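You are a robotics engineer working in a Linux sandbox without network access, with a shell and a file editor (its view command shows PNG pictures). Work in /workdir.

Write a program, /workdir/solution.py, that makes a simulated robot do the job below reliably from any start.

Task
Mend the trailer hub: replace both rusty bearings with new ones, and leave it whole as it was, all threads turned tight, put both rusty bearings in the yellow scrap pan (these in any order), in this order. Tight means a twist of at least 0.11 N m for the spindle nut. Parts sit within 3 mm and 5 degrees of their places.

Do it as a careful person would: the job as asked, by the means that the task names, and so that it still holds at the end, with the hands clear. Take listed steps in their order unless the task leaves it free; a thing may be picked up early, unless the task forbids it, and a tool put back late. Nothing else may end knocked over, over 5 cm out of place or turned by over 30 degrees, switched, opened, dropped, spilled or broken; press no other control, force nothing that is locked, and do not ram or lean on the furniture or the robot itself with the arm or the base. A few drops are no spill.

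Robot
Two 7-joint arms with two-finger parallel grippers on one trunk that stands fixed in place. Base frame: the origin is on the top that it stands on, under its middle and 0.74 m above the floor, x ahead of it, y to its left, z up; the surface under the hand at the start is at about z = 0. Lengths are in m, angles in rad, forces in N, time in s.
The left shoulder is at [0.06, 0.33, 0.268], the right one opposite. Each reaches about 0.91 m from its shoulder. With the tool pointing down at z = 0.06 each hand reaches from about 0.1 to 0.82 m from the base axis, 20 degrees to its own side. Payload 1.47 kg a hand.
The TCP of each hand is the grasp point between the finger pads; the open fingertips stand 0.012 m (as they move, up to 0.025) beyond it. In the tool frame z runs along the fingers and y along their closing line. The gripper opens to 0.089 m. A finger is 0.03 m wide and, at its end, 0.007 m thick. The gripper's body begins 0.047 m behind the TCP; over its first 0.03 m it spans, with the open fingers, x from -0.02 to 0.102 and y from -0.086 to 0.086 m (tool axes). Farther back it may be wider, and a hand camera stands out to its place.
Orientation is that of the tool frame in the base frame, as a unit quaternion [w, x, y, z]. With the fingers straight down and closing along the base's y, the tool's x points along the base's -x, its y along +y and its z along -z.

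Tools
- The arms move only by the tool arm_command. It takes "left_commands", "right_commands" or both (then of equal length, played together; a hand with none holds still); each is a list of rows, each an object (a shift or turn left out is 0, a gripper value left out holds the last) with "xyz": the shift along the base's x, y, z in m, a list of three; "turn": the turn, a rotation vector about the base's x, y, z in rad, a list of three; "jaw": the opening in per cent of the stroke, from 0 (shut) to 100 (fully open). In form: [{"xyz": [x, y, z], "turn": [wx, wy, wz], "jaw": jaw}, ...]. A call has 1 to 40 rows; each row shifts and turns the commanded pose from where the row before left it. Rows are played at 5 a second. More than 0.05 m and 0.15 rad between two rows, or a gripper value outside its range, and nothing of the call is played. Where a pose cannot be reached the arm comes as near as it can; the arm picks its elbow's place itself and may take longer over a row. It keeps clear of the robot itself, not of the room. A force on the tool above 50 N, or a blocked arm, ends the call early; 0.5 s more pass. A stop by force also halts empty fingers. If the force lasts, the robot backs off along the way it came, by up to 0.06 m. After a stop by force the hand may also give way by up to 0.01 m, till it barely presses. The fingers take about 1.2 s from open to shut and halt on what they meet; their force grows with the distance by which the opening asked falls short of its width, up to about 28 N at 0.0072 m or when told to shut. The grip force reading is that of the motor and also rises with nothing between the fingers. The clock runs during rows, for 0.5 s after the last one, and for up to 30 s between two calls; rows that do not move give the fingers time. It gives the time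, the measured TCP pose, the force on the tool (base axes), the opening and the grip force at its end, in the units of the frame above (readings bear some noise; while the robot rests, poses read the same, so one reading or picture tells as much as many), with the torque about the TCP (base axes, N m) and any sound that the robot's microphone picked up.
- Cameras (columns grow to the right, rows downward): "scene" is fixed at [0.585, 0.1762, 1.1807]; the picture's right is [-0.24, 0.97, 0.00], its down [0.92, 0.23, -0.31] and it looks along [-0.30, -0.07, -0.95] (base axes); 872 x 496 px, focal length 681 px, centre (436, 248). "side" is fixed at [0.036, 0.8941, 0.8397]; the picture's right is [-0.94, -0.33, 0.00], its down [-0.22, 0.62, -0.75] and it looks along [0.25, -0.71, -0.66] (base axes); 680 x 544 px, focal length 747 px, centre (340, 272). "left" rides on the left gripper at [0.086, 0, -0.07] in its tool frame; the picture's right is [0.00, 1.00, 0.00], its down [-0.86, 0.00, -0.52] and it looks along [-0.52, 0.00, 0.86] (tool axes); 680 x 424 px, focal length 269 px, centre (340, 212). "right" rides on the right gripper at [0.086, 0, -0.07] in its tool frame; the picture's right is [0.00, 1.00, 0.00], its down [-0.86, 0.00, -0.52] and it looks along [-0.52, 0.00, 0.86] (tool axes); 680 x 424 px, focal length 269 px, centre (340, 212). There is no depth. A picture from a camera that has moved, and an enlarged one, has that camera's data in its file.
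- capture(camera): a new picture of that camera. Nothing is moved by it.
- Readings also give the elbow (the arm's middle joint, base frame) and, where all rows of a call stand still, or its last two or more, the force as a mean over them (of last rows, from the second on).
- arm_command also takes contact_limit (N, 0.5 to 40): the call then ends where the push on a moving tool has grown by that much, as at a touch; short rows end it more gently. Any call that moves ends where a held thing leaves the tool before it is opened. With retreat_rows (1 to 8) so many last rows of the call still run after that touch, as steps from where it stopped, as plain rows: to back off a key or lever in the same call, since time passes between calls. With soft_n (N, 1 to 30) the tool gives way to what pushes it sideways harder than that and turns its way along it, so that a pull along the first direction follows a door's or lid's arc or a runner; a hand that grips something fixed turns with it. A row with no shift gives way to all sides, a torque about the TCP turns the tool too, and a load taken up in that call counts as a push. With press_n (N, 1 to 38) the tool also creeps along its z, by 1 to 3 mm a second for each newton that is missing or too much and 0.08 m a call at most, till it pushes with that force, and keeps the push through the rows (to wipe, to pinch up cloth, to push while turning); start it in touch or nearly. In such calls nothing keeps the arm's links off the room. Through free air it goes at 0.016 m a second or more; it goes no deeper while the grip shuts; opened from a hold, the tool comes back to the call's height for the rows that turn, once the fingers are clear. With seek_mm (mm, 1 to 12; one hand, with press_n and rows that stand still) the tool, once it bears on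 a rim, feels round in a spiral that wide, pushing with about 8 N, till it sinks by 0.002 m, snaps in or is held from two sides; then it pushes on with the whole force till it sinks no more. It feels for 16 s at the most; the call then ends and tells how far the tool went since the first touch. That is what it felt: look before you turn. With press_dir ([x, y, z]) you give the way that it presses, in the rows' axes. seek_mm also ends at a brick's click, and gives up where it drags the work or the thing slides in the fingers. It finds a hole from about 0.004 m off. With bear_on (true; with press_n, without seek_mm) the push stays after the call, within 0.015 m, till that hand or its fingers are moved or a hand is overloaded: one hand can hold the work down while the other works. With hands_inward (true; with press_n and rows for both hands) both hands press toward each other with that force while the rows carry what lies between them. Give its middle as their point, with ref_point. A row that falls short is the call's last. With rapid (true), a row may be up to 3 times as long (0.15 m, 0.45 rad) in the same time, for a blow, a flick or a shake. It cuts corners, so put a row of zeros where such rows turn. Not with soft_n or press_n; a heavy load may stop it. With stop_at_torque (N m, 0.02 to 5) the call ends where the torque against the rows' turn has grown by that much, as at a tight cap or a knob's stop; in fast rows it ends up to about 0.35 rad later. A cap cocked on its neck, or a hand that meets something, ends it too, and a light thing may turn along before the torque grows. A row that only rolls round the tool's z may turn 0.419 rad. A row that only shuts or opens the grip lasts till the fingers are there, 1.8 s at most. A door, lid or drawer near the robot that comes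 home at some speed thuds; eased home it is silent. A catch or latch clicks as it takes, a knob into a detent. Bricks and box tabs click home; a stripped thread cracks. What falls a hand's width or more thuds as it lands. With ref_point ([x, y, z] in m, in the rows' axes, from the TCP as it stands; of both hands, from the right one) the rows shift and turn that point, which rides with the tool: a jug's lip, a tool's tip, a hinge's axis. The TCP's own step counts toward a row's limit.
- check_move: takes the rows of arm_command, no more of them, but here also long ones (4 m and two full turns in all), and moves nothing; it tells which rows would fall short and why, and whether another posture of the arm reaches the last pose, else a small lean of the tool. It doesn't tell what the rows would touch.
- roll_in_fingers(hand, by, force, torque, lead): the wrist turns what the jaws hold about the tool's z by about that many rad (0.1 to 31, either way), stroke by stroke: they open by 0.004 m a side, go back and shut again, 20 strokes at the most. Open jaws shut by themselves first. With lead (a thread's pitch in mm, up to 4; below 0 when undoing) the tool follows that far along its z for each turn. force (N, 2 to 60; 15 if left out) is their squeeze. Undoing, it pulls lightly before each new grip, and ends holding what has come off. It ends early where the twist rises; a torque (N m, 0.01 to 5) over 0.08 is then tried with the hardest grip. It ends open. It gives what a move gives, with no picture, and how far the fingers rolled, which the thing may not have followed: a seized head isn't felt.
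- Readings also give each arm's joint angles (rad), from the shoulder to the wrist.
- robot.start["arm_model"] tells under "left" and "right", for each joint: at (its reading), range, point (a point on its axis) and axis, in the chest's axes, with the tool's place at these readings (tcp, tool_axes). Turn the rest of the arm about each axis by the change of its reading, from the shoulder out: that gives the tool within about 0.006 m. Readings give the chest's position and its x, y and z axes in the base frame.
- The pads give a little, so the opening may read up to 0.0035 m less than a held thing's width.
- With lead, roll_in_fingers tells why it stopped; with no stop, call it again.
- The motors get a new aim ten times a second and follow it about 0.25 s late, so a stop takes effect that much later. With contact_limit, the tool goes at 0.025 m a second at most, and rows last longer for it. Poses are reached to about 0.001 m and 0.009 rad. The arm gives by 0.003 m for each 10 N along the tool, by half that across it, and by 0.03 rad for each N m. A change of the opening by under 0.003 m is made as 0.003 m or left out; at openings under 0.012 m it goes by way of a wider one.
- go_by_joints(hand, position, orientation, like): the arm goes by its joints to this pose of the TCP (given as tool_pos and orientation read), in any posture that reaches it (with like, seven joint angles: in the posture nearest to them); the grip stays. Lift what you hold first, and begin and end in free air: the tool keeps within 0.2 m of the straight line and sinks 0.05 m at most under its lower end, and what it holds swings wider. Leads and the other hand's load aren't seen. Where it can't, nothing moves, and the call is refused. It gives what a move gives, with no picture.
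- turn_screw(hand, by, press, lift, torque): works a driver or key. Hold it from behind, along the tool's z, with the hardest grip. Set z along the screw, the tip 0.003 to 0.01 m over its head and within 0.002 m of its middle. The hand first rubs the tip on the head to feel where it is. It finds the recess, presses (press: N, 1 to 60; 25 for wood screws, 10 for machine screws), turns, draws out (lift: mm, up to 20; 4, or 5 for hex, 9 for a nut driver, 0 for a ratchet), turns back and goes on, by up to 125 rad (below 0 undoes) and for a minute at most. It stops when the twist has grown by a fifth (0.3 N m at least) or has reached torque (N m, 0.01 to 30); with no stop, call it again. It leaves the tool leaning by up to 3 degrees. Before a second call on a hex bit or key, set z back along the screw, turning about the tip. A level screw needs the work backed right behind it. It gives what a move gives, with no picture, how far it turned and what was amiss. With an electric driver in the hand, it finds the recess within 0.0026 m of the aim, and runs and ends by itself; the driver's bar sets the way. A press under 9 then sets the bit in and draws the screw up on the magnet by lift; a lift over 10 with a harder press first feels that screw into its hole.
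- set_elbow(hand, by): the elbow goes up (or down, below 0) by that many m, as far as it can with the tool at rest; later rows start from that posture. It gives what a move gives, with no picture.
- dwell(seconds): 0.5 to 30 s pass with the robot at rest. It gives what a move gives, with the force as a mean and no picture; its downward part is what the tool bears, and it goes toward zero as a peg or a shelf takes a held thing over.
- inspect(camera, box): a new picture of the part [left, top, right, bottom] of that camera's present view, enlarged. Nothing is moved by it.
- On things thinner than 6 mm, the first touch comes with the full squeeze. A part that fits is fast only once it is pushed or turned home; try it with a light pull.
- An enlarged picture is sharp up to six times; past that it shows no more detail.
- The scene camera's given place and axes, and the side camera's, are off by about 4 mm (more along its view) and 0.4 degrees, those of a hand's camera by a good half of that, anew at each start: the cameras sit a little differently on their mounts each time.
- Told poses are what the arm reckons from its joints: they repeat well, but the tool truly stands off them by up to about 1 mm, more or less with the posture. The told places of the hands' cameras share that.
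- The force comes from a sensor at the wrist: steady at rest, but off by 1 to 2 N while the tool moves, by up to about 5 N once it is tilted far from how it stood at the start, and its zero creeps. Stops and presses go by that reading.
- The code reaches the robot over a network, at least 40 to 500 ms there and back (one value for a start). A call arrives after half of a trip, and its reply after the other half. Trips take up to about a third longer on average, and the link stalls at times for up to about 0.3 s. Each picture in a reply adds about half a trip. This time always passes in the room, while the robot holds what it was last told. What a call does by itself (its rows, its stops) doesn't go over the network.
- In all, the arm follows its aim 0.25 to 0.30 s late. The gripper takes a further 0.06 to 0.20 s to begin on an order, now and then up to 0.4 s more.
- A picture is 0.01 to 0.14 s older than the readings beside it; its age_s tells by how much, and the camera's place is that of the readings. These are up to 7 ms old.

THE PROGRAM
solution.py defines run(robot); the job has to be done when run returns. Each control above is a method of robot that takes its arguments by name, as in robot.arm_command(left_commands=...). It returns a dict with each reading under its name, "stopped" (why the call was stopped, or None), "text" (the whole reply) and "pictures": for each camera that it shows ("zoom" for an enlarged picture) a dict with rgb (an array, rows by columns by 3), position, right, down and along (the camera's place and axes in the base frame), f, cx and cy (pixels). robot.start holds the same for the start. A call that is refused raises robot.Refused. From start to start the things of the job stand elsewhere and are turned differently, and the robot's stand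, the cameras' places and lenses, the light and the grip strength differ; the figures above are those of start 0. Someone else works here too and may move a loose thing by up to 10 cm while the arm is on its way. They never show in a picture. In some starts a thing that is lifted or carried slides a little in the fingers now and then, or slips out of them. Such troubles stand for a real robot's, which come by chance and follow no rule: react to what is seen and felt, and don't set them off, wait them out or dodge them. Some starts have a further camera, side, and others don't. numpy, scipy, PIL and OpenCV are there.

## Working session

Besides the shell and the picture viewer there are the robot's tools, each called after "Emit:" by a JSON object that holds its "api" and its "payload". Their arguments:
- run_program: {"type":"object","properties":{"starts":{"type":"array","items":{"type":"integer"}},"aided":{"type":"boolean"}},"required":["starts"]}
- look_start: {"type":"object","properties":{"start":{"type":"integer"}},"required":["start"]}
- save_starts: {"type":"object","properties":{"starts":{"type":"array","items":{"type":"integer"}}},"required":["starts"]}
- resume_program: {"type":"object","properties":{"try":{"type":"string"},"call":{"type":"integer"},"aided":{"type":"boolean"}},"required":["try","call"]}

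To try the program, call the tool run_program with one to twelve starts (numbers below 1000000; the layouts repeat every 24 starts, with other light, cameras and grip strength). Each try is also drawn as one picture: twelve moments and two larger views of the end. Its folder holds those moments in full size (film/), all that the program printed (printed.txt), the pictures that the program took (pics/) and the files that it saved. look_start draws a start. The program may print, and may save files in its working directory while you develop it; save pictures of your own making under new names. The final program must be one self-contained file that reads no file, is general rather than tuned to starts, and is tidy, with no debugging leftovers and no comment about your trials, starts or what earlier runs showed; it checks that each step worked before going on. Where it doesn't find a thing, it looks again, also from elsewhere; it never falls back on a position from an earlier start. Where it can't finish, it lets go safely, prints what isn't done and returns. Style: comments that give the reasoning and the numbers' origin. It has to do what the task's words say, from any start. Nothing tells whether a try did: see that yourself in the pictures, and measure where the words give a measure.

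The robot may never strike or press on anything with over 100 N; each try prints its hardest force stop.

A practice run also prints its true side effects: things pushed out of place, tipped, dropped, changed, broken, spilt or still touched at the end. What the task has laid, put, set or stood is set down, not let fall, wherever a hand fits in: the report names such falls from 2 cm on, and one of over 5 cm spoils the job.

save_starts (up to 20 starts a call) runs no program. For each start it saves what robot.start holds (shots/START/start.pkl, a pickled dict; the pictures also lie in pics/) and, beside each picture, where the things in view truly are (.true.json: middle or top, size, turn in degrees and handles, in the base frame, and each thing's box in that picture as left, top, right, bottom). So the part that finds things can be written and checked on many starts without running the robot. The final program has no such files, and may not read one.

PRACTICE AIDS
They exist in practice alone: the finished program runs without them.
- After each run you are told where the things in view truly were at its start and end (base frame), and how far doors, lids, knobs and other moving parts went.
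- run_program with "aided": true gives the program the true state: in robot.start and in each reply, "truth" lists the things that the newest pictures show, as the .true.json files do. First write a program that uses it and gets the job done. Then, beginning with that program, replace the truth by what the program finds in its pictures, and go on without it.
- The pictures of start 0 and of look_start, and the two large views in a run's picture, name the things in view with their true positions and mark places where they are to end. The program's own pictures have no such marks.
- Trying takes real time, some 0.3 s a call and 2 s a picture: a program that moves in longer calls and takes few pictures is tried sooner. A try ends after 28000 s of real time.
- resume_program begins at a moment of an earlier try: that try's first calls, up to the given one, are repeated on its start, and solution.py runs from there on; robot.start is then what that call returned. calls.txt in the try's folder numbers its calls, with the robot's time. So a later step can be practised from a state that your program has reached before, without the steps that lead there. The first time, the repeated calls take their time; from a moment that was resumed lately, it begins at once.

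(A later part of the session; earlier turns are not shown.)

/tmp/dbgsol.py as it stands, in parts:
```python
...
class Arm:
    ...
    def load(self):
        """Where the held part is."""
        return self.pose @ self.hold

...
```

Emit:
{"api": "run_program", "payload": {"starts": [236,237,238,239,240,241,242,243,244,245,246,247]}}

```text
start 236: the program ran to its end; ended at 1831 s after 910 calls; force stops 0; side effects: none; picture: runs/050_start236/film.png
truly, at the start (base frame, m): new blue bearing middle [0.302, -0.259, 0.024], turned 35.0 degrees; new blue bearing middle [0.159, -0.005, 0.018], turned -78.0 degrees; hub body middle [0.24, 0.25, 0.1], turned -90.0 degrees; dust cap middle [0.24, 0.25, 0.144], turned -90.0 degrees; yellow scrap pan inside top [0.54, -0.27, 0.004], turned -90.0 degrees; axle stand middle [0.24, 0.25, 0.085], turned -90.0 degrees; hub board middle [0.28, 0.0, 0.009], turned -90.0 degrees; hub leaflet middle [0.543, 0.14, 0.133], turned -81.0 degrees; yellow scrap pan middle [0.54, -0.27, 0.014], turned -90.0 degrees
truly, at the end (base frame, m): new blue bearing middle [0.24, 0.25, 0.128], turned 77.0 degrees; new blue bearing middle [0.241, 0.25, 0.076], turned 167.0 degrees; hub body middle [0.241, 0.25, 0.1], turned -89.0 degrees; dust cap middle [0.241, 0.25, 0.144], turned -60.0 degrees; rusty bearing middle [0.541, -0.292, 0.013], turned -118.0 degrees; rusty bearing middle [0.544, -0.235, 0.013], turned 165.0 degrees; yellow scrap pan inside top [0.54, -0.27, 0.004], turned -90.0 degrees
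The hub is mended and both rusty bearings are in the pan.

start 237: the program ran to its end; ended at 1539 s after 824 calls; force stops 0; side effects: none; picture: runs/050_start237/film.png
truly, at the start (base frame, m): new blue bearing middle [0.281, -0.267, 0.024], turned 157.0 degrees; new blue bearing middle [0.191, -0.085, 0.026], turned 126.0 degrees; hub body middle [0.24, 0.25, 0.1], turned -90.0 degrees; dust cap middle [0.24, 0.25, 0.144], turned -90.0 degrees; yellow scrap pan inside top [0.54, -0.27, 0.004], turned -90.0 degrees; hub leaflet middle [0.543, 0.193, 0.133], turned -79.0 degrees; axle stand middle [0.24, 0.25, 0.085], turned -90.0 degrees; hub board middle [0.28, 0.0, 0.009], turned -90.0 degrees
truly, at the end (base frame, m): new blue bearing middle [0.239, 0.25, 0.128], turned -164.0 degrees; new blue bearing middle [0.239, 0.25, 0.076], turned 140.0 degrees; hub body middle [0.239, 0.25, 0.1], turned -91.0 degrees; dust cap middle [0.239, 0.25, 0.144], turned -75.0 degrees; rusty bearing middle [0.541, -0.294, 0.013], turned -118.0 degrees; rusty bearing middle [0.54, -0.239, 0.013], turned -75.0 degrees; yellow scrap pan inside top [0.54, -0.27, 0.004], turned -90.0 degrees
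Trouble: the left hand fell short of its place.
The hub is mended and both rusty bearings are in the pan.

start 238: the program ran to its end; ended at 1851 s after 897 calls; force stops 0; side effects: none; picture: runs/050_start238/film.png
truly, at the start (base frame, m): new blue bearing middle [0.158, -0.157, 0.018], turned 100.0 degrees; new blue bearing middle [0.295, -0.268, 0.024], turned 161.0 degrees; hub body middle [0.24, 0.25, 0.1], turned -90.0 degrees; dust cap middle [0.24, 0.25, 0.144], turned -90.0 degrees; yellow scrap pan inside top [0.54, -0.27, 0.004], turned -90.0 degrees; axle stand middle [0.24, 0.25, 0.085], turned -90.0 degrees; hub leaflet middle [0.547, 0.179, 0.133], turned -96.0 degrees; hub board middle [0.28, 0.0, 0.009], turned -90.0 degrees
truly, at the end (base frame, m): new blue bearing middle [0.24, 0.251, 0.076], turned 177.0 degrees; new blue bearing middle [0.24, 0.251, 0.128], turned -142.0 degrees; hub body middle [0.24, 0.251, 0.1], turned -90.0 degrees; dust cap middle [0.24, 0.251, 0.144], turned -74.0 degrees; rusty bearing middle [0.541, -0.294, 0.013], turned -119.0 degrees; rusty bearing middle [0.541, -0.238, 0.013], turned -75.0 degrees; yellow scrap pan inside top [0.54, -0.27, 0.004], turned -90.0 degrees
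Trouble: the washer is not where it was.
The hub is mended and both rusty bearings are in the pan.

start 239: the program ran to its end; ended at 1871 s after 806 calls; force stops 0; side effects: none; picture: runs/050_start239/film.png
truly, at the start (base frame, m): new blue bearing middle [0.236, -0.004, 0.026], turned -24.0 degrees; new blue bearing middle [0.205, -0.223, 0.024], turned -36.0 degrees; hub body middle [0.24, 0.25, 0.1], turned -90.0 degrees; dust cap middle [0.24, 0.25, 0.144], turned -90.0 degrees; yellow scrap pan inside top [0.54, -0.27, 0.004], turned -90.0 degrees; hub leaflet middle [0.561, 0.175, 0.133], turned -81.0 degrees; hub board middle [0.28, 0.0, 0.009], turned -90.0 degrees; axle stand middle [0.24, 0.25, 0.085], turned -90.0 degrees
truly, at the end (base frame, m): new blue bearing middle [0.239, 0.25, 0.076], turned -119.0 degrees; new blue bearing middle [0.239, 0.251, 0.128], turned 28.0 degrees; hub body middle [0.24, 0.25, 0.1], turned -89.0 degrees; dust cap middle [0.24, 0.25, 0.144], turned -45.0 degrees; rusty bearing middle [0.54, -0.294, 0.013], turned -104.0 degrees; rusty bearing middle [0.542, -0.237, 0.013], turned -175.0 degrees; yellow scrap pan inside top [0.54, -0.27, 0.004], turned -90.0 degrees
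The hub is mended and both rusty bearings are in the pan.

start 240: the program ran to its end; ended at 1711 s after 844 calls; force stops 0; side effects: none; picture: runs/050_start240/film.png
truly, at the start (base frame, m): new blue bearing middle [0.226, 0.197, 0.026], turned -138.0 degrees; new blue bearing middle [0.308, -0.186, 0.024], turned 92.0 degrees; hub body middle [0.24, 0.35, 0.1], turned -90.0 degrees; dust cap middle [0.24, 0.35, 0.144], turned -90.0 degrees; yellow scrap pan inside top [0.54, -0.17, 0.004], turned -90.0 degrees; hub board middle [0.28, 0.1, 0.009], turned -90.0 degrees
truly, at the end (base frame, m): new blue bearing middle [0.241, 0.351, 0.076], turned 102.0 degrees; new blue bearing middle [0.241, 0.35, 0.128], turned 148.0 degrees; hub body middle [0.241, 0.351, 0.1], turned -90.0 degrees; dust cap middle [0.241, 0.351, 0.144], turned -60.0 degrees; rusty bearing middle [0.54, -0.199, 0.013], turned 149.0 degrees; rusty bearing middle [0.539, -0.136, 0.013], turned -76.0 degrees; yellow scrap pan inside top [0.54, -0.17, 0.004], turned -90.0 degrees
Trouble: the new outer bearing is not where it was.
The hub is mended and both rusty bearings are in the pan.

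start 241: the program ran to its end; ended at 1788 s after 855 calls; force stops 0; side effects: none; picture: runs/050_start241/film.png
truly, at the start (base frame, m): new blue bearing middle [0.254, -0.175, 0.024], turned 45.0 degrees; new blue bearing middle [0.246, -0.062, 0.026], turned 108.0 degrees; hub body middle [0.24, 0.25, 0.1], turned -90.0 degrees; dust cap middle [0.24, 0.25, 0.144], turned -90.0 degrees; yellow scrap pan inside top [0.54, -0.27, 0.004], turned -90.0 degrees; hub board middle [0.28, 0.0, 0.009], turned -90.0 degrees; hub leaflet middle [0.532, 0.238, 0.133], turned -82.0 degrees; axle stand middle [0.24, 0.25, 0.085], turned -90.0 degrees; yellow scrap pan middle [0.54, -0.27, 0.014], turned -90.0 degrees
truly, at the end (base frame, m): new blue bearing middle [0.239, 0.25, 0.128], turned 87.0 degrees; new blue bearing middle [0.24, 0.25, 0.076], turned 17.0 degrees; hub body middle [0.24, 0.25, 0.1], turned -90.0 degrees; dust cap middle [0.24, 0.25, 0.144], turned -74.0 degrees; rusty bearing middle [0.541, -0.295, 0.013], turned -106.0 degrees; rusty bearing middle [0.541, -0.236, 0.013], turned -90.0 degrees; yellow scrap pan inside top [0.54, -0.27, 0.004], turned -90.0 degrees
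Trouble: the rusty inner bearing left the fingers.
The hub is mended and both rusty bearings are in the pan.

start 242: the program ran to its end; ended at 1570 s after 768 calls; force stops 0; side effects: none; picture: runs/050_start242/film.png
truly, at the start (base frame, m): new blue bearing middle [0.328, -0.108, 0.026], turned -158.0 degrees; new blue bearing middle [0.208, -0.092, 0.026], turned 151.0 degrees; hub body middle [0.24, 0.25, 0.1], turned -90.0 degrees; dust cap middle [0.24, 0.25, 0.144], turned -90.0 degrees; yellow scrap pan inside top [0.54, -0.27, 0.004], turned -90.0 degrees; hub leaflet middle [0.544, 0.214, 0.133], turned -85.0 degrees; axle stand middle [0.24, 0.25, 0.085], turned -90.0 degrees; hub board middle [0.28, 0.0, 0.009], turned -90.0 degrees
truly, at the end (base frame, m): new blue bearing middle [0.24, 0.25, 0.128], turned -114.0 degrees; new blue bearing middle [0.24, 0.25, 0.076], turned 76.0 degrees; hub body middle [0.24, 0.25, 0.1], turned -89.0 degrees; dust cap middle [0.24, 0.25, 0.144], turned -74.0 degrees; rusty bearing middle [0.544, -0.294, 0.013], turned -119.0 degrees; rusty bearing middle [0.548, -0.239, 0.013], turned 180.0 degrees; yellow scrap pan inside top [0.54, -0.27, 0.004], turned -90.0 degrees
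The hub is mended and both rusty bearings are in the pan.

start 243: the program ran to its end; ended at 1634 s after 853 calls; force stops 0; side effects: none; picture: runs/050_start243/film.png
truly, at the start (base frame, m): new blue bearing middle [0.301, -0.25, 0.019], turned 41.0 degrees; new blue bearing middle [0.236, 0.12, 0.026], turned 89.0 degrees; hub body middle [0.24, 0.35, 0.1], turned -90.0 degrees; dust cap middle [0.24, 0.35, 0.144], turned -90.0 degrees; yellow scrap pan inside top [0.54, -0.17, 0.004], turned -90.0 degrees; hub leaflet middle [0.519, 0.245, 0.133], turned -93.0 degrees; hub board middle [0.28, 0.1, 0.009], turned -90.0 degrees; axle stand middle [0.24, 0.35, 0.085], turned -90.0 degrees
truly, at the end (base frame, m): new blue bearing middle [0.241, 0.35, 0.128], turned -108.0 degrees; new blue bearing middle [0.242, 0.351, 0.076], turned 163.0 degrees; hub body middle [0.242, 0.35, 0.1], turned -90.0 degrees; dust cap middle [0.242, 0.35, 0.144], turned -60.0 degrees; rusty bearing middle [0.543, -0.194, 0.013], turned 90.0 degrees; rusty bearing middle [0.541, -0.137, 0.013], turned -75.0 degrees; yellow scrap pan inside top [0.54, -0.17, 0.004], turned -90.0 degrees
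The hub is mended and both rusty bearings are in the pan.

start 244: the program ran to its end; ended at 2165 s after 1057 calls; force stops 0; side effects: none; picture: runs/050_start244/film.png
truly, at the start (base frame, m): new blue bearing middle [0.324, -0.109, 0.026], turned 103.0 degrees; new blue bearing middle [0.159, -0.278, 0.018], turned 17.0 degrees; hub body middle [0.24, 0.25, 0.1], turned -90.0 degrees; dust cap middle [0.24, 0.25, 0.144], turned -90.0 degrees; yellow scrap pan inside top [0.54, -0.27, 0.004], turned -90.0 degrees; hub leaflet middle [0.514, 0.078, 0.133], turned -88.0 degrees; axle stand middle [0.24, 0.25, 0.085], turned -90.0 degrees; hub board middle [0.28, 0.0, 0.009], turned -90.0 degrees; yellow scrap pan middle [0.54, -0.27, 0.014], turned -90.0 degrees
truly, at the end (base frame, m): new blue bearing middle [0.24, 0.25, 0.076], turned 10.0 degrees; new blue bearing middle [0.24, 0.25, 0.128], turned 54.0 degrees; hub body middle [0.24, 0.249, 0.1], turned -89.0 degrees; dust cap middle [0.24, 0.249, 0.144], turned -56.0 degrees; rusty bearing middle [0.542, -0.294, 0.013], turned -120.0 degrees; rusty bearing middle [0.543, -0.239, 0.013], turned 135.0 degrees; yellow scrap pan inside top [0.54, -0.27, 0.004], turned -90.0 degrees
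Trouble: the new outer bearing is not where it was.
Trouble: the fingers do not get down beside the new outer bearing.
Trouble: the new outer bearing is not where it was.
Trouble: the washer left the fingers.
Trouble: the rusty outer bearing left the fingers.
Trouble: the rusty outer bearing left the fingers.
The hub is mended and both rusty bearings are in the pan.

start 245: the program ran to its end; ended at 1986 s after 918 calls; force stops 0; side effects: none; picture: runs/050_start245/film.png
truly, at the start (base frame, m): new blue bearing middle [0.162, -0.064, 0.02], turned 101.0 degrees; new blue bearing middle [0.259, -0.083, 0.026], turned 110.0 degrees; hub body middle [0.24, 0.25, 0.1], turned -90.0 degrees; dust cap middle [0.24, 0.25, 0.144], turned -90.0 degrees; yellow scrap pan inside top [0.54, -0.27, 0.004], turned -90.0 degrees; axle stand middle [0.24, 0.25, 0.085], turned -90.0 degrees; hub leaflet middle [0.548, 0.173, 0.133], turned -103.0 degrees; hub board middle [0.28, 0.0, 0.009], turned -90.0 degrees
truly, at the end (base frame, m): new blue bearing middle [0.239, 0.25, 0.076], turned 110.0 degrees; hub body middle [0.239, 0.25, 0.1], turned -89.0 degrees; dust cap middle [0.239, 0.25, 0.144], turned -75.0 degrees; rusty bearing middle [0.541, -0.293, 0.013], turned -119.0 degrees; rusty bearing middle [0.541, -0.238, 0.013], turned -90.0 degrees; yellow scrap pan inside top [0.54, -0.27, 0.004], turned -90.0 degrees
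Trouble: the washer left the fingers.
The hub is mended and both rusty bearings are in the pan.

start 246: the program ran to its end; ended at 1935 s after 938 calls; force stops 0; side effects: none; picture: runs/050_start246/film.png
truly, at the start (base frame, m): new blue bearing middle [0.187, -0.325, 0.024], turned 75.0 degrees; new blue bearing middle [0.316, -0.216, 0.024], turned -128.0 degrees; hub body middle [0.24, 0.25, 0.1], turned -90.0 degrees; dust cap middle [0.24, 0.25, 0.144], turned -90.0 degrees; yellow scrap pan inside top [0.54, -0.27, 0.004], turned -90.0 degrees; hub leaflet middle [0.551, 0.205, 0.133], turned -97.0 degrees; axle stand middle [0.24, 0.25, 0.085], turned -90.0 degrees; hub board middle [0.28, 0.0, 0.009], turned -90.0 degrees
truly, at the end (base frame, m): new blue bearing middle [0.242, 0.249, 0.128], turned 118.0 degrees; new blue bearing middle [0.241, 0.249, 0.076], turned -122.0 degrees; hub body middle [0.241, 0.249, 0.1], turned -90.0 degrees; dust cap middle [0.241, 0.249, 0.144], turned -75.0 degrees; rusty bearing middle [0.54, -0.292, 0.013], turned -165.0 degrees; rusty bearing middle [0.539, -0.236, 0.013], turned -75.0 degrees; yellow scrap pan inside top [0.54, -0.27, 0.004], turned -90.0 degrees
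Trouble: the new inner bearing left the fingers.
The hub is mended and both rusty bearings are in the pan.

start 247: the program ran to its end; ended at 1664 s after 868 calls; force stops 0; side effects: none; picture: runs/050_start247/film.png
truly, at the start (base frame, m): new blue bearing middle [0.336, -0.123, 0.026], turned 90.0 degrees; new blue bearing middle [0.202, -0.168, 0.024], turned 27.0 degrees; hub body middle [0.24, 0.25, 0.1], turned -90.0 degrees; dust cap middle [0.24, 0.25, 0.144], turned -90.0 degrees; yellow scrap pan inside top [0.54, -0.27, 0.004], turned -90.0 degrees; hub board middle [0.28, 0.0, 0.009], turned -90.0 degrees; axle stand middle [0.24, 0.25, 0.085], turned -90.0 degrees; hub leaflet middle [0.517, 0.186, 0.133], turned -86.0 degrees; yellow scrap pan middle [0.54, -0.27, 0.014], turned -90.0 degrees
truly, at the end (base frame, m): new blue bearing middle [0.24, 0.25, 0.076], turned -2.0 degrees; new blue bearing middle [0.24, 0.25, 0.128], turned 68.0 degrees; hub body middle [0.24, 0.25, 0.1], turned -91.0 degrees; dust cap middle [0.24, 0.25, 0.144], turned -41.0 degrees; rusty bearing middle [0.541, -0.294, 0.013], turned -120.0 degrees; rusty bearing middle [0.545, -0.246, 0.013], turned -89.0 degrees; yellow scrap pan inside top [0.54, -0.27, 0.004], turned -90.0 degrees
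Trouble: the dust cap left the fingers.
Trouble: the dust cap left the fingers.
The hub is mended and both rusty bearings are in the pan.
```

View /workdir/runs/050_start245/film.png

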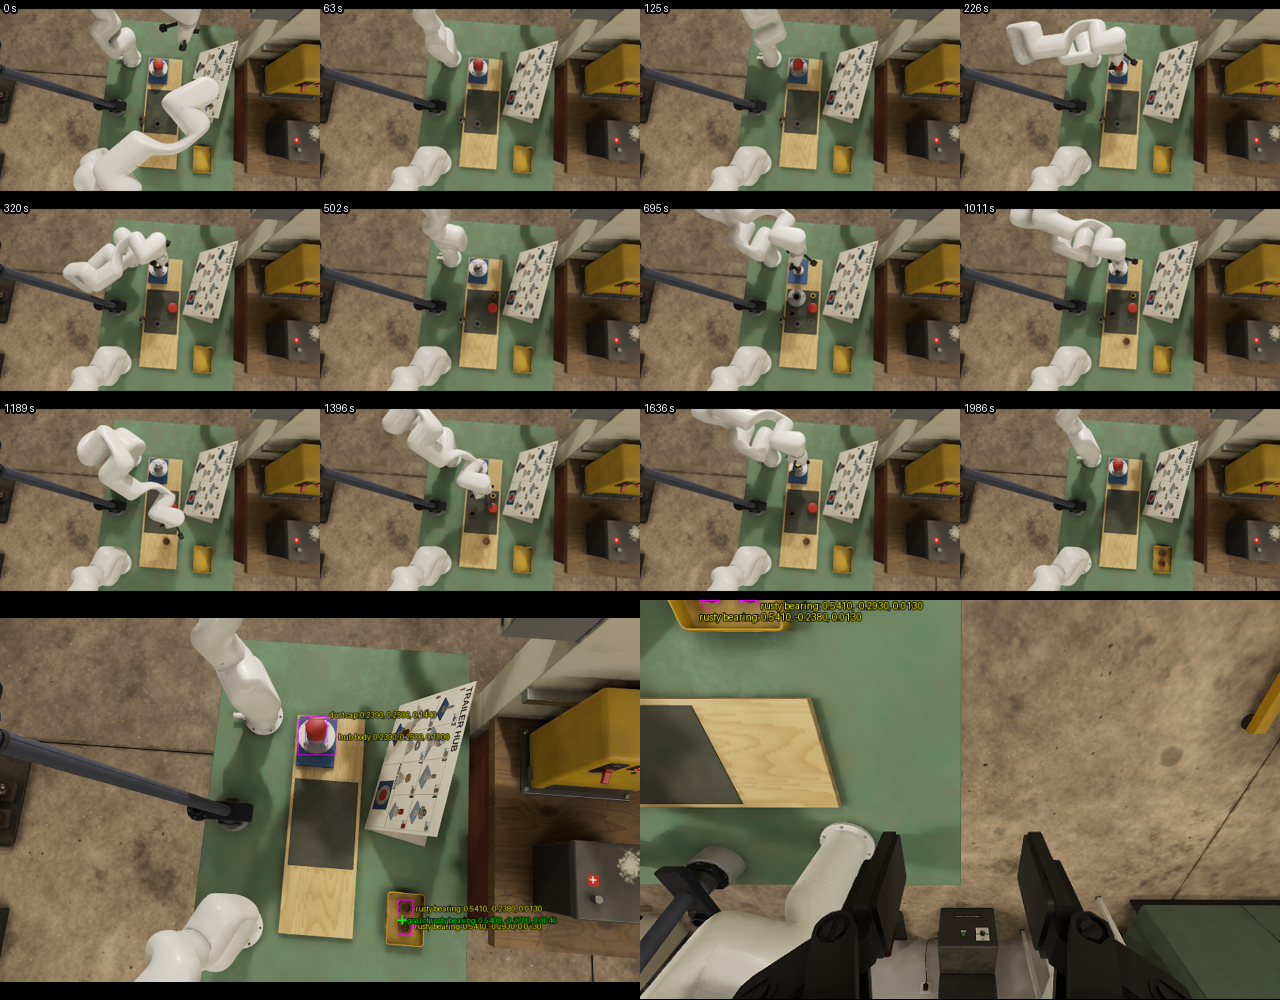

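```bash
cd /workdir; ls runs/050_start245; ls runs/050_start245/pics | head -8; ls runs/050_start245/pics | wc -l; cat runs/050_start245/pics/$(ls runs/050_start245/pics | grep zoom.json | head -1) | head -c 700; echo; head -5 runs/050_start245/calls.txt | cut -c1-250; cat dev/pics_at.sh dev/mont.py
```

```text
calls.txt
film
film.png
pics
printed.txt
solution.py
000_left.json
000_left.png
000_right.json
000_right.png
000_scene.json
000_scene.png
000_side.json
000_side.png
214
{"position": [0.3405, -0.2005, 0.1682], "right": [-0.7044, -0.7098, 0.0031], "down": [-0.6082, 0.6057, 0.5131], "along": [-0.3661, 0.3595, -0.8583], "f": 269.4, "cx": 340.0, "cy": 212.0, "age_s": 0.1}
1 0.2 s capture
2 0.6 s capture
3 7.6 s arm_command
4 15.0 s arm_command
5 16.0 s arm_command
#!/bin/bash
# pics_at.sh run t0 t1 -> picture files taken between robot times
paste <(awk '($4=="inspect"||$4=="capture"){print $2}' runs/$1/calls.txt) <(ls runs/$1/pics | grep png | grep -v "^000" | sort -n) | awk -v a=$2 -v b=$3 -v r=$1 '$1>=a && $1<=b {print "runs/" r "/pics/" $2}'
import sys,glob
from PIL import Image, ImageDraw
out=sys.argv[1]; cols=int(sys.argv[2]); fs=sys.argv[3:]
ims=[Image.open(f).convert('RGB') for f in fs]
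w=max(i.size[0] for i in ims); h=max(i.size[1] for i in ims)
W=Image.new('RGB',(w*cols,h*((len(ims)+cols-1)//cols)))
for j,(i,f) in enumerate(zip(ims,fs)):
    ImageDraw.Draw(i).text((3,3),f.split('/')[-1],fill=(255,255,0))
    W.paste(i,((j%cols)*w,(j//cols)*h))
if W.size[0]>2000: W=W.resize((2000,int(W.size[1]*2000/W.size[0])))
W.save(out)
```

```bash
cd /workdir; cat > /tmp/hid.py <<'EOF'
import glob,json,sys,re,numpy as np
from PIL import Image, ImageDraw
run=sys.argv[1]; starts=list(map(int,sys.argv[3:]))
idx=[15,13,11,7,4,2]
S=165
W=Image.new('RGB',(S*len(idx)*2,S*((len(starts)+1)//2)))
for k,s in enumerate(starts):
    d=f'runs/{run}_start{s}/pics'
    js=sorted([f for f in glob.glob(d+'/*.json') if 'true' not in f and not f.split('/')[-1].startswith('000')],key=lambda f:int(f.split('/')[-1].split('_')[0]))
    rows=[]
    for f in js:
        j=json.load(open(f)); p=np.array(j['position']); a=np.array(j['along'])
        if 0.262<p[2]<0.33 and abs(a[2]+0.858)<0.02 and j['f']>500:
            t=p[:2]+a[:2]/np.linalg.norm(a[:2])*0.086
            if min(np.linalg.norm(t-[0.24,y]) for y in (0.25,0.35,0.15,-0.25,-0.35,-0.15))<0.008 and (p[2]<0.2855):
                rows.append((f,p[2],j['f']))
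    rows=[r for r in rows if 0.268<r[1]<0.2855]
    for c,i in enumerate(idx):
        f=rows[-i][0].replace('.json','.png'); im=Image.open(f).convert('RGB'); w,h=im.size; m=min(w,h)
        im=im.crop(((w-m)//2,(h-m)//2,(w+m)//2,(h+m)//2)).resize((S,S),Image.LANCZOS)
        ImageDraw.Draw(im).text((2,2),f"{s} {f.split('/')[-1][:3]}",fill=(255,255,0))
        W.paste(im,((c+len(idx)*(k%2))*S,(k//2)*S))
    print(s,len(rows),end='; ')
W.save(sys.argv[2])
EOF
python3 /tmp/hid.py 050 /tmp/hid.png 236 237 238 239 240 241 242 243 244 245 246 247
```

```text
236 29; 237 29; 238 31; 239 28; 240 27; 241 29; 242 29; 243 28; 244 30; 245 28; 246 29; 247 29; 
```

View /tmp/hid.png

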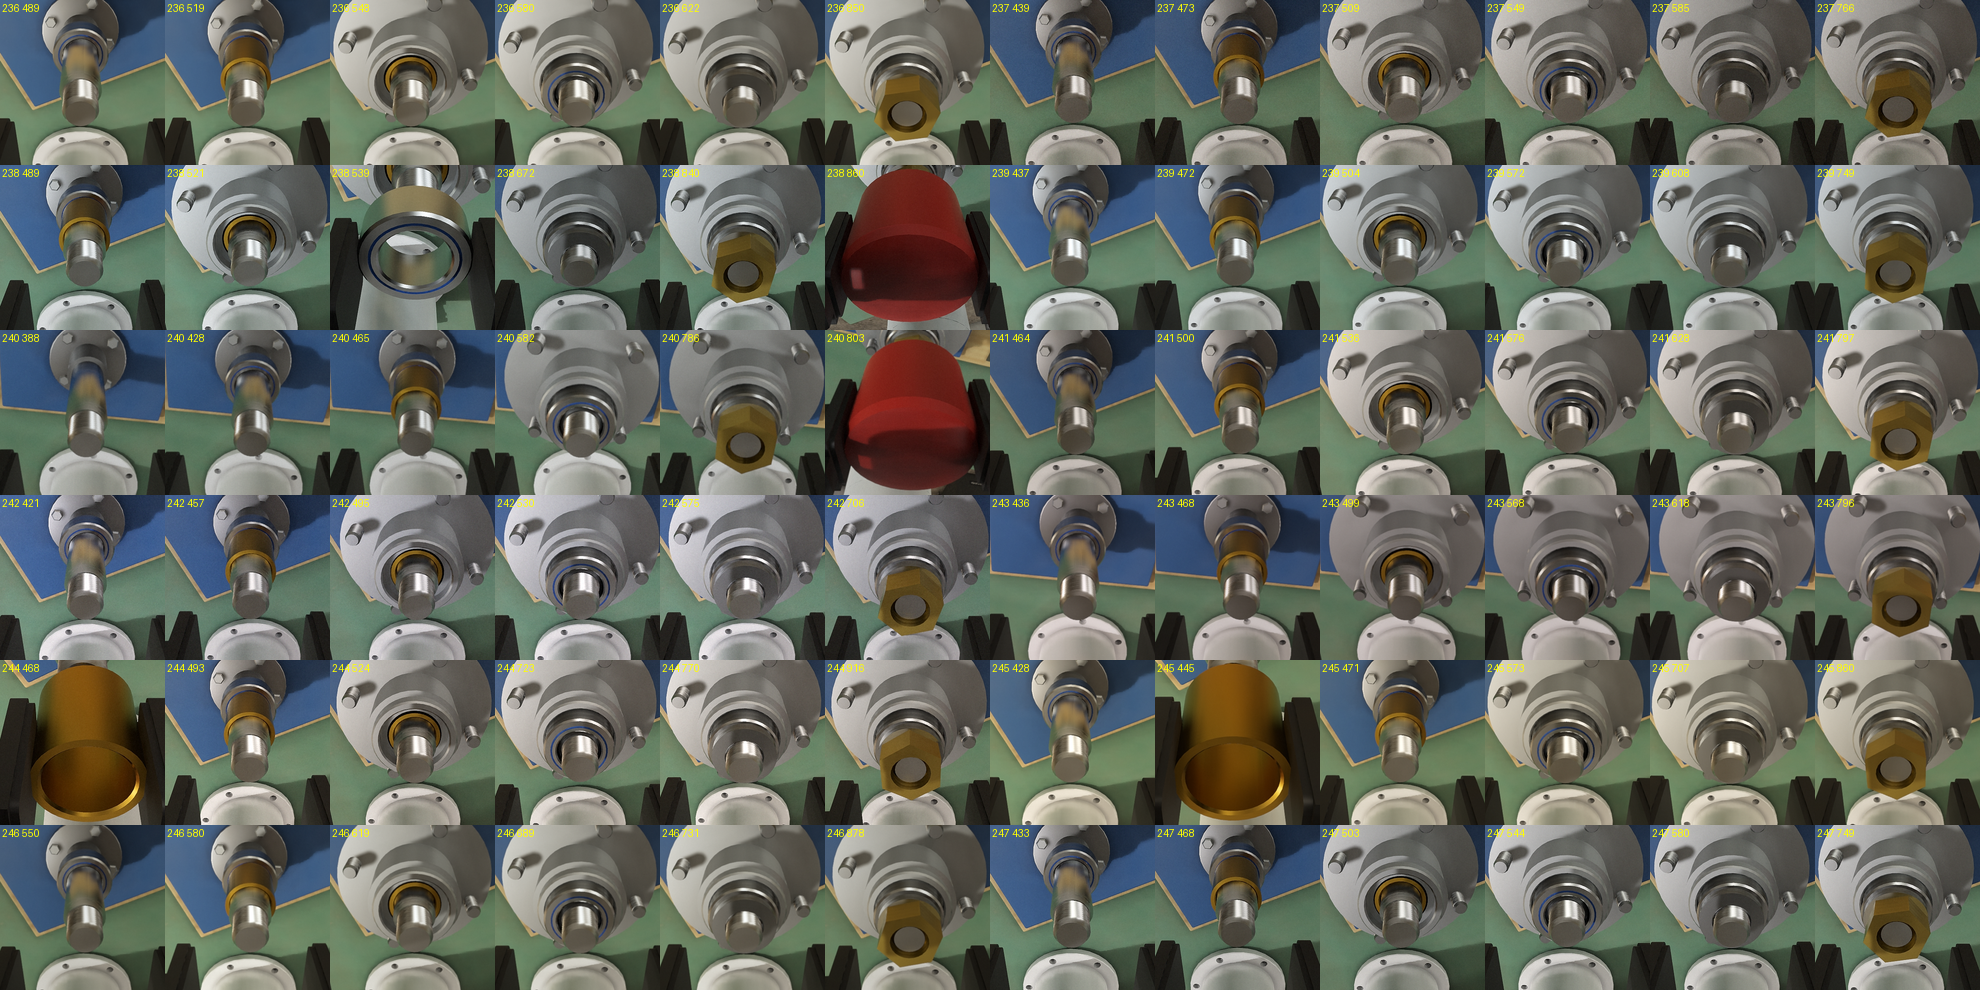

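Emit:
{"api": "run_program", "payload": {"starts": [248,249,250,251,252,253,254,255,256,257,258,259]}}

```text
start 248: the program ran to its end; ended at 2042 s after 960 calls; force stops 0; side effects: none; picture: runs/051_start248/film.png
truly, at the start (base frame, m): new blue bearing middle [0.201, -0.05, 0.026], turned -3.0 degrees; new blue bearing middle [0.331, -0.243, 0.024], turned 123.0 degrees; hub body middle [0.24, 0.25, 0.1], turned -90.0 degrees; dust cap middle [0.24, 0.25, 0.144], turned -90.0 degrees; yellow scrap pan inside top [0.54, -0.27, 0.004], turned -90.0 degrees; hub leaflet middle [0.539, 0.103, 0.133], turned -91.0 degrees; axle stand middle [0.24, 0.25, 0.085], turned -90.0 degrees; hub board middle [0.28, 0.0, 0.009], turned -90.0 degrees
truly, at the end (base frame, m): new blue bearing middle [0.241, 0.25, 0.076], turned -80.0 degrees; new blue bearing middle [0.241, 0.25, 0.128], turned 148.0 degrees; hub body middle [0.24, 0.25, 0.1], turned -90.0 degrees; dust cap middle [0.24, 0.25, 0.144], turned -75.0 degrees; rusty bearing middle [0.541, -0.294, 0.013], turned -127.0 degrees; rusty bearing middle [0.54, -0.237, 0.013], turned -75.0 degrees; yellow scrap pan inside top [0.54, -0.27, 0.004], turned -90.0 degrees
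Trouble: the spacer left the fingers.
Trouble: the rusty inner bearing left the fingers.
The hub is mended and both rusty bearings are in the pan.

start 249: the program ran to its end; ended at 1747 s after 809 calls; force stops 0; side effects: none; picture: runs/051_start249/film.png
truly, at the start (base frame, m): new blue bearing middle [0.207, 0.043, 0.026], turned 165.0 degrees; new blue bearing middle [0.223, -0.068, 0.026], turned 66.0 degrees; hub body middle [0.24, 0.3, 0.1], turned -90.0 degrees; dust cap middle [0.24, 0.3, 0.144], turned -90.0 degrees; yellow scrap pan inside top [0.54, -0.22, 0.004], turned -90.0 degrees; hub leaflet middle [0.514, 0.261, 0.133], turned -89.0 degrees; axle stand middle [0.24, 0.3, 0.085], turned -90.0 degrees; hub board middle [0.28, 0.05, 0.009], turned -90.0 degrees
truly, at the end (base frame, m): new blue bearing middle [0.241, 0.3, 0.076], turned -105.0 degrees; new blue bearing middle [0.241, 0.3, 0.128], turned 110.0 degrees; hub body middle [0.241, 0.3, 0.1], turned -88.0 degrees; dust cap middle [0.241, 0.3, 0.144], turned -45.0 degrees; rusty bearing middle [0.54, -0.243, 0.013], turned 64.0 degrees; rusty bearing middle [0.54, -0.188, 0.013], turned -105.0 degrees; yellow scrap pan inside top [0.54, -0.22, 0.004], turned -90.0 degrees
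The hub is mended and both rusty bearings are in the pan.

start 250: the program ran to its end; ended at 1620 s after 840 calls; force stops 0; side effects: none; picture: runs/051_start250/film.png
truly, at the start (base frame, m): new blue bearing middle [0.305, -0.317, 0.024], turned 161.0 degrees; new blue bearing middle [0.333, -0.143, 0.026], turned 137.0 degrees; hub body middle [0.24, 0.25, 0.1], turned -90.0 degrees; dust cap middle [0.24, 0.25, 0.144], turned -90.0 degrees; yellow scrap pan inside top [0.54, -0.27, 0.004], turned -90.0 degrees; hub leaflet middle [0.513, 0.175, 0.133], turned -90.0 degrees; hub board middle [0.28, 0.0, 0.009], turned -90.0 degrees; axle stand middle [0.24, 0.25, 0.085], turned -90.0 degrees; yellow scrap pan middle [0.54, -0.27, 0.014], turned -90.0 degrees
truly, at the end (base frame, m): new blue bearing middle [0.241, 0.249, 0.128], turned -154.0 degrees; new blue bearing middle [0.241, 0.249, 0.076], turned 151.0 degrees; hub body middle [0.241, 0.249, 0.1], turned -89.0 degrees; dust cap middle [0.241, 0.249, 0.144], turned -60.0 degrees; rusty bearing middle [0.541, -0.293, 0.013], turned -105.0 degrees; rusty bearing middle [0.544, -0.238, 0.013], turned 165.0 degrees; yellow scrap pan inside top [0.54, -0.27, 0.004], turned -90.0 degrees
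The hub is mended and both rusty bearings are in the pan.

start 251: the program ran to its end; ended at 2019 s after 893 calls; force stops 0; side effects: none; picture: runs/051_start251/film.png
truly, at the start (base frame, m): new blue bearing middle [0.254, -0.128, 0.026], turned -29.0 degrees; new blue bearing middle [0.16, -0.234, 0.019], turned 76.0 degrees; hub body middle [0.24, 0.25, 0.1], turned -90.0 degrees; dust cap middle [0.24, 0.25, 0.144], turned -90.0 degrees; yellow scrap pan inside top [0.54, -0.27, 0.004], turned -90.0 degrees; hub leaflet middle [0.559, 0.22, 0.133], turned -97.0 degrees; axle stand middle [0.24, 0.25, 0.085], turned -90.0 degrees; hub board middle [0.28, 0.0, 0.009], turned -90.0 degrees
truly, at the end (base frame, m): new blue bearing middle [0.24, 0.25, 0.076], turned -15.0 degrees; new blue bearing middle [0.24, 0.25, 0.128], turned 147.0 degrees; hub body middle [0.24, 0.25, 0.1], turned -90.0 degrees; dust cap middle [0.24, 0.25, 0.144], turned -75.0 degrees; rusty bearing middle [0.544, -0.294, 0.013], turned -119.0 degrees; rusty bearing middle [0.545, -0.239, 0.013], turned -75.0 degrees; yellow scrap pan inside top [0.54, -0.27, 0.004], turned -90.0 degrees
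Trouble: the spacer is not where it was.
The hub is mended and both rusty bearings are in the pan.

start 252: the program ran to its end; ended at 1549 s after 824 calls; force stops 0; side effects: none; picture: runs/051_start252/film.png
truly, at the start (base frame, m): new blue bearing middle [0.218, 0.105, 0.026], turned 163.0 degrees; new blue bearing middle [0.293, -0.225, 0.024], turned -112.0 degrees; hub body middle [0.24, 0.25, 0.1], turned -90.0 degrees; dust cap middle [0.24, 0.25, 0.144], turned -90.0 degrees; yellow scrap pan inside top [0.54, -0.27, 0.004], turned -90.0 degrees; hub leaflet middle [0.517, 0.112, 0.133], turned -89.0 degrees; axle stand middle [0.24, 0.25, 0.085], turned -90.0 degrees; hub board middle [0.28, 0.0, 0.009], turned -90.0 degrees
truly, at the end (base frame, m): new blue bearing middle [0.242, 0.249, 0.076], turned 58.0 degrees; new blue bearing middle [0.241, 0.25, 0.128], turned -81.0 degrees; hub body middle [0.241, 0.249, 0.1], turned -88.0 degrees; dust cap middle [0.241, 0.249, 0.144], turned -45.0 degrees; rusty bearing middle [0.541, -0.294, 0.013], turned -165.0 degrees; rusty bearing middle [0.539, -0.238, 0.013], turned 166.0 degrees; yellow scrap pan inside top [0.54, -0.27, 0.004], turned -90.0 degrees
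The hub is mended and both rusty bearings are in the pan.

start 253: the program ran to its end; ended at 1537 s after 804 calls; force stops 0; side effects: none; picture: runs/051_start253/film.png
truly, at the start (base frame, m): new blue bearing middle [0.239, -0.261, 0.024], turned -80.0 degrees; new blue bearing middle [0.218, -0.335, 0.024], turned -42.0 degrees; hub body middle [0.24, 0.25, 0.1], turned -90.0 degrees; dust cap middle [0.24, 0.25, 0.144], turned -90.0 degrees; yellow scrap pan inside top [0.54, -0.27, 0.004], turned -90.0 degrees; axle stand middle [0.24, 0.25, 0.085], turned -90.0 degrees; hub leaflet middle [0.573, 0.256, 0.133], turned -89.0 degrees; hub board middle [0.28, 0.0, 0.009], turned -90.0 degrees
truly, at the end (base frame, m): new blue bearing middle [0.24, 0.249, 0.076], turned -64.0 degrees; new blue bearing middle [0.239, 0.25, 0.128], turned 18.0 degrees; hub body middle [0.24, 0.25, 0.1], turned -88.0 degrees; dust cap middle [0.24, 0.25, 0.144], turned -60.0 degrees; rusty bearing middle [0.541, -0.293, 0.013], turned -120.0 degrees; rusty bearing middle [0.541, -0.238, 0.013], turned 165.0 degrees; yellow scrap pan inside top [0.54, -0.27, 0.004], turned -90.0 degrees
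The hub is mended and both rusty bearings are in the pan.

start 254: the program ran to its end; ended at 1686 s after 847 calls; force stops 0; side effects: none; picture: runs/051_start254/film.png
truly, at the start (base frame, m): new blue bearing middle [0.207, -0.091, 0.026], turned 68.0 degrees; new blue bearing middle [0.311, -0.164, 0.024], turned -166.0 degrees; hub body middle [0.24, 0.25, 0.1], turned -90.0 degrees; dust cap middle [0.24, 0.25, 0.144], turned -90.0 degrees; yellow scrap pan inside top [0.54, -0.27, 0.004], turned -90.0 degrees; axle stand middle [0.24, 0.25, 0.085], turned -90.0 degrees; hub leaflet middle [0.528, 0.26, 0.133], turned -82.0 degrees; hub board middle [0.28, 0.0, 0.009], turned -90.0 degrees
truly, at the end (base frame, m): new blue bearing middle [0.239, 0.251, 0.076], turned -8.0 degrees; new blue bearing middle [0.239, 0.251, 0.128], turned -125.0 degrees; hub body middle [0.239, 0.251, 0.1], turned -90.0 degrees; dust cap middle [0.239, 0.251, 0.144], turned -60.0 degrees; rusty bearing middle [0.542, -0.294, 0.013], turned -165.0 degrees; rusty bearing middle [0.541, -0.236, 0.013], turned 166.0 degrees; yellow scrap pan inside top [0.54, -0.27, 0.004], turned -90.0 degrees
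The hub is mended and both rusty bearings are in the pan.

start 255: the program ran to its end; ended at 1829 s after 964 calls; force stops 0; side effects: none; picture: runs/051_start255/film.png
truly, at the start (base frame, m): new blue bearing middle [0.197, 0.039, 0.026], turned -9.0 degrees; new blue bearing middle [0.159, -0.259, 0.018], turned 101.0 degrees; hub body middle [0.24, 0.25, 0.1], turned -90.0 degrees; dust cap middle [0.24, 0.25, 0.144], turned -90.0 degrees; yellow scrap pan inside top [0.54, -0.27, 0.004], turned -90.0 degrees; hub leaflet middle [0.511, 0.209, 0.133], turned -91.0 degrees; charger switch middle [0.88, 0.102, 0.387], turned to -0.0 degrees (shut 0.0, open 50.0); yellow scrap pan middle [0.54, -0.27, 0.014], turned -90.0 degrees; axle stand middle [0.24, 0.25, 0.085], turned -90.0 degrees; hub board middle [0.28, 0.0, 0.009], turned -90.0 degrees
truly, at the end (base frame, m): new blue bearing middle [0.241, 0.251, 0.076], turned -86.0 degrees; new blue bearing middle [0.241, 0.25, 0.128], turned 142.0 degrees; hub body middle [0.241, 0.251, 0.1], turned -90.0 degrees; dust cap middle [0.241, 0.251, 0.144], turned -57.0 degrees; rusty bearing middle [0.541, -0.292, 0.013], turned -120.0 degrees; rusty bearing middle [0.54, -0.235, 0.013], turned -180.0 degrees; yellow scrap pan inside top [0.54, -0.27, 0.004], turned -90.0 degrees
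truly, parts that move: charger switch turns from 0 (shut) to 50 (open) degrees: -0 at the start, -0 to -0 on the way, -0 at the end
Trouble: the spacer left the fingers.
Trouble: the hub body does not go down to its seat.
The hub is mended and both rusty bearings are in the pan.

start 256: the program ran to its end; ended at 1550 s after 802 calls; force stops 0; side effects: none; picture: runs/051_start256/film.png
truly, at the start (base frame, m): new blue bearing middle [0.199, 0.071, 0.026], turned 155.0 degrees; new blue bearing middle [0.293, -0.223, 0.024], turned -139.0 degrees; hub body middle [0.24, 0.25, 0.1], turned -90.0 degrees; dust cap middle [0.24, 0.25, 0.144], turned -90.0 degrees; yellow scrap pan inside top [0.54, -0.27, 0.004], turned -90.0 degrees; hub leaflet middle [0.559, 0.218, 0.133], turned -95.0 degrees; hub board middle [0.28, 0.0, 0.009], turned -90.0 degrees; charger switch middle [0.88, 0.102, 0.387], turned to -0.0 degrees (shut 0.0, open 50.0); yellow scrap pan middle [0.54, -0.27, 0.014], turned -90.0 degrees
truly, at the end (base frame, m): new blue bearing middle [0.24, 0.25, 0.076], turned 63.0 degrees; new blue bearing middle [0.24, 0.25, 0.128], turned -112.0 degrees; hub body middle [0.24, 0.25, 0.1], turned -90.0 degrees; dust cap middle [0.24, 0.25, 0.144], turned -45.0 degrees; rusty bearing middle [0.54, -0.292, 0.013], turned -105.0 degrees; rusty bearing middle [0.54, -0.236, 0.013], turned -75.0 degrees; yellow scrap pan inside top [0.54, -0.27, 0.004], turned -90.0 degrees
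truly, parts that move: charger switch turns from 0 (shut) to 50 (open) degrees: -0 at the start, -0 to -0 on the way, -0 at the end
The hub is mended and both rusty bearings are in the pan.

start 257: the program ran to its end; ended at 1866 s after 949 calls; force stops 0; side effects: none; picture: runs/051_start257/film.png
truly, at the start (base frame, m): new blue bearing middle [0.258, -0.318, 0.024], turned -63.0 degrees; new blue bearing middle [0.235, -0.098, 0.026], turned 69.0 degrees; hub body middle [0.24, 0.25, 0.1], turned -90.0 degrees; dust cap middle [0.24, 0.25, 0.144], turned -90.0 degrees; yellow scrap pan inside top [0.54, -0.27, 0.004], turned -90.0 degrees; hub leaflet middle [0.529, 0.22, 0.133], turned -94.0 degrees; axle stand middle [0.24, 0.25, 0.085], turned -90.0 degrees; hub board middle [0.28, 0.0, 0.009], turned -90.0 degrees; yellow scrap pan middle [0.54, -0.27, 0.014], turned -90.0 degrees
truly, at the end (base frame, m): new blue bearing middle [0.24, 0.25, 0.128], turned -52.0 degrees; new blue bearing middle [0.24, 0.249, 0.076], turned 84.0 degrees; hub body middle [0.24, 0.249, 0.1], turned -93.0 degrees; dust cap middle [0.24, 0.249, 0.144], turned -78.0 degrees; rusty bearing middle [0.542, -0.294, 0.013], turned -120.0 degrees; rusty bearing middle [0.543, -0.238, 0.013], turned 165.0 degrees; yellow scrap pan inside top [0.54, -0.27, 0.004], turned -90.0 degrees
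Trouble: the new outer bearing left the fingers.
Trouble: the dust cap left the fingers.
The hub is mended and both rusty bearings are in the pan.

start 258: the program ran to its end; ended at 1664 s after 841 calls; force stops 0; side effects: none; picture: runs/051_start258/film.png
truly, at the start (base frame, m): new blue bearing middle [0.161, 0.005, 0.02], turned 64.0 degrees; new blue bearing middle [0.254, -0.168, 0.024], turned -143.0 degrees; hub body middle [0.24, 0.35, 0.1], turned -90.0 degrees; dust cap middle [0.24, 0.35, 0.144], turned -90.0 degrees; yellow scrap pan inside top [0.54, -0.17, 0.004], turned -90.0 degrees; hub board middle [0.28, 0.1, 0.009], turned -90.0 degrees
truly, at the end (base frame, m): new blue bearing middle [0.241, 0.35, 0.076], turned 179.0 degrees; new blue bearing middle [0.241, 0.349, 0.128], turned -70.0 degrees; hub body middle [0.242, 0.349, 0.1], turned -89.0 degrees; dust cap middle [0.242, 0.349, 0.144], turned -45.0 degrees; rusty bearing middle [0.54, -0.199, 0.013], turned 179.0 degrees; rusty bearing middle [0.539, -0.136, 0.013], turned -119.0 degrees; yellow scrap pan inside top [0.54, -0.17, 0.004], turned -90.0 degrees
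The hub is mended and both rusty bearings are in the pan.

start 259: the program ran to its end; ended at 1535 s after 823 calls; force stops 0; side effects: none; picture: runs/051_start259/film.png
truly, at the start (base frame, m): new blue bearing middle [0.236, -0.102, 0.026], turned 8.0 degrees; new blue bearing middle [0.335, -0.266, 0.024], turned 158.0 degrees; hub body middle [0.24, 0.25, 0.1], turned -90.0 degrees; dust cap middle [0.24, 0.25, 0.144], turned -90.0 degrees; yellow scrap pan inside top [0.54, -0.27, 0.004], turned -90.0 degrees; hub board middle [0.28, 0.0, 0.009], turned -90.0 degrees; axle stand middle [0.24, 0.25, 0.085], turned -90.0 degrees; hub leaflet middle [0.53, 0.199, 0.133], turned -86.0 degrees
truly, at the end (base frame, m): new blue bearing middle [0.24, 0.249, 0.076], turned 25.0 degrees; new blue bearing middle [0.24, 0.249, 0.128], turned -176.0 degrees; hub body middle [0.24, 0.25, 0.1], turned -90.0 degrees; dust cap middle [0.24, 0.25, 0.144], turned -75.0 degrees; rusty bearing middle [0.54, -0.292, 0.013], turned -118.0 degrees; rusty bearing middle [0.54, -0.235, 0.013], turned -75.0 degrees; yellow scrap pan inside top [0.54, -0.27, 0.004], turned -90.0 degrees
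The hub is mended and both rusty bearings are in the pan.
```

```bash
cd /workdir; python3 /tmp/hid.py 051 /tmp/hid2.png 248 249 250 251 252 253 254 255 256 257 258 259; echo; cmp solution.py final_v3.py && cmp solution.py runs/051_start259/solution.py && cmp solution.py runs/050_start236/solution.py && echo same; cat runs/05[01]_start*/printed.txt | sed 's/the [a-z ]* left the fingers/X left the fingers/; s/the [a-z ]* is not where it was/X is not where it was/' | sort | uniq -c; grep -l "left the fingers" runs/05[01]_start*/printed.txt | wc -l; grep -n -i "open(\|truth\|start [0-9]\|trial\|earlier run\|debug" solution.py
```

```text
248 26; 
same
     24 The hub is mended and both rusty bearings are in the pan.
      5 Trouble: X is not where it was.
     13 Trouble: X left the fingers.
      1 Trouble: the fingers do not get down beside the new outer bearing.
      1 Trouble: the hub body does not go down to its seat.
      1 Trouble: the left hand fell short of its place.
8
Traceback (most recent call last):
  File "/tmp/hid.py", line 19, in <module>
    f=rows[-i][0].replace('.json','.png'); im=Image.open(f).convert('RGB'); w,h=im.size; m=min(w,h)
      ~~~~^^^^
IndexError: list index out of range
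```

View /tmp/hid2.png

```text
The path /tmp/hid2.png does not exist. Please provide a valid path.
```

```bash
cd /workdir; sed -i 's/(0.25,0.35,0.15/(0.25,0.30,0.35,0.15/' /tmp/hid.py; python3 /tmp/hid.py 051 /tmp/hid2.png 248 249 250 251 252 253 254 255 256 257 258 259
```

```text
248 26; 249 29; 250 28; 251 29; 252 29; 253 27; 254 29; 255 18; 256 29; 257 28; 258 30; 259 28; 
```

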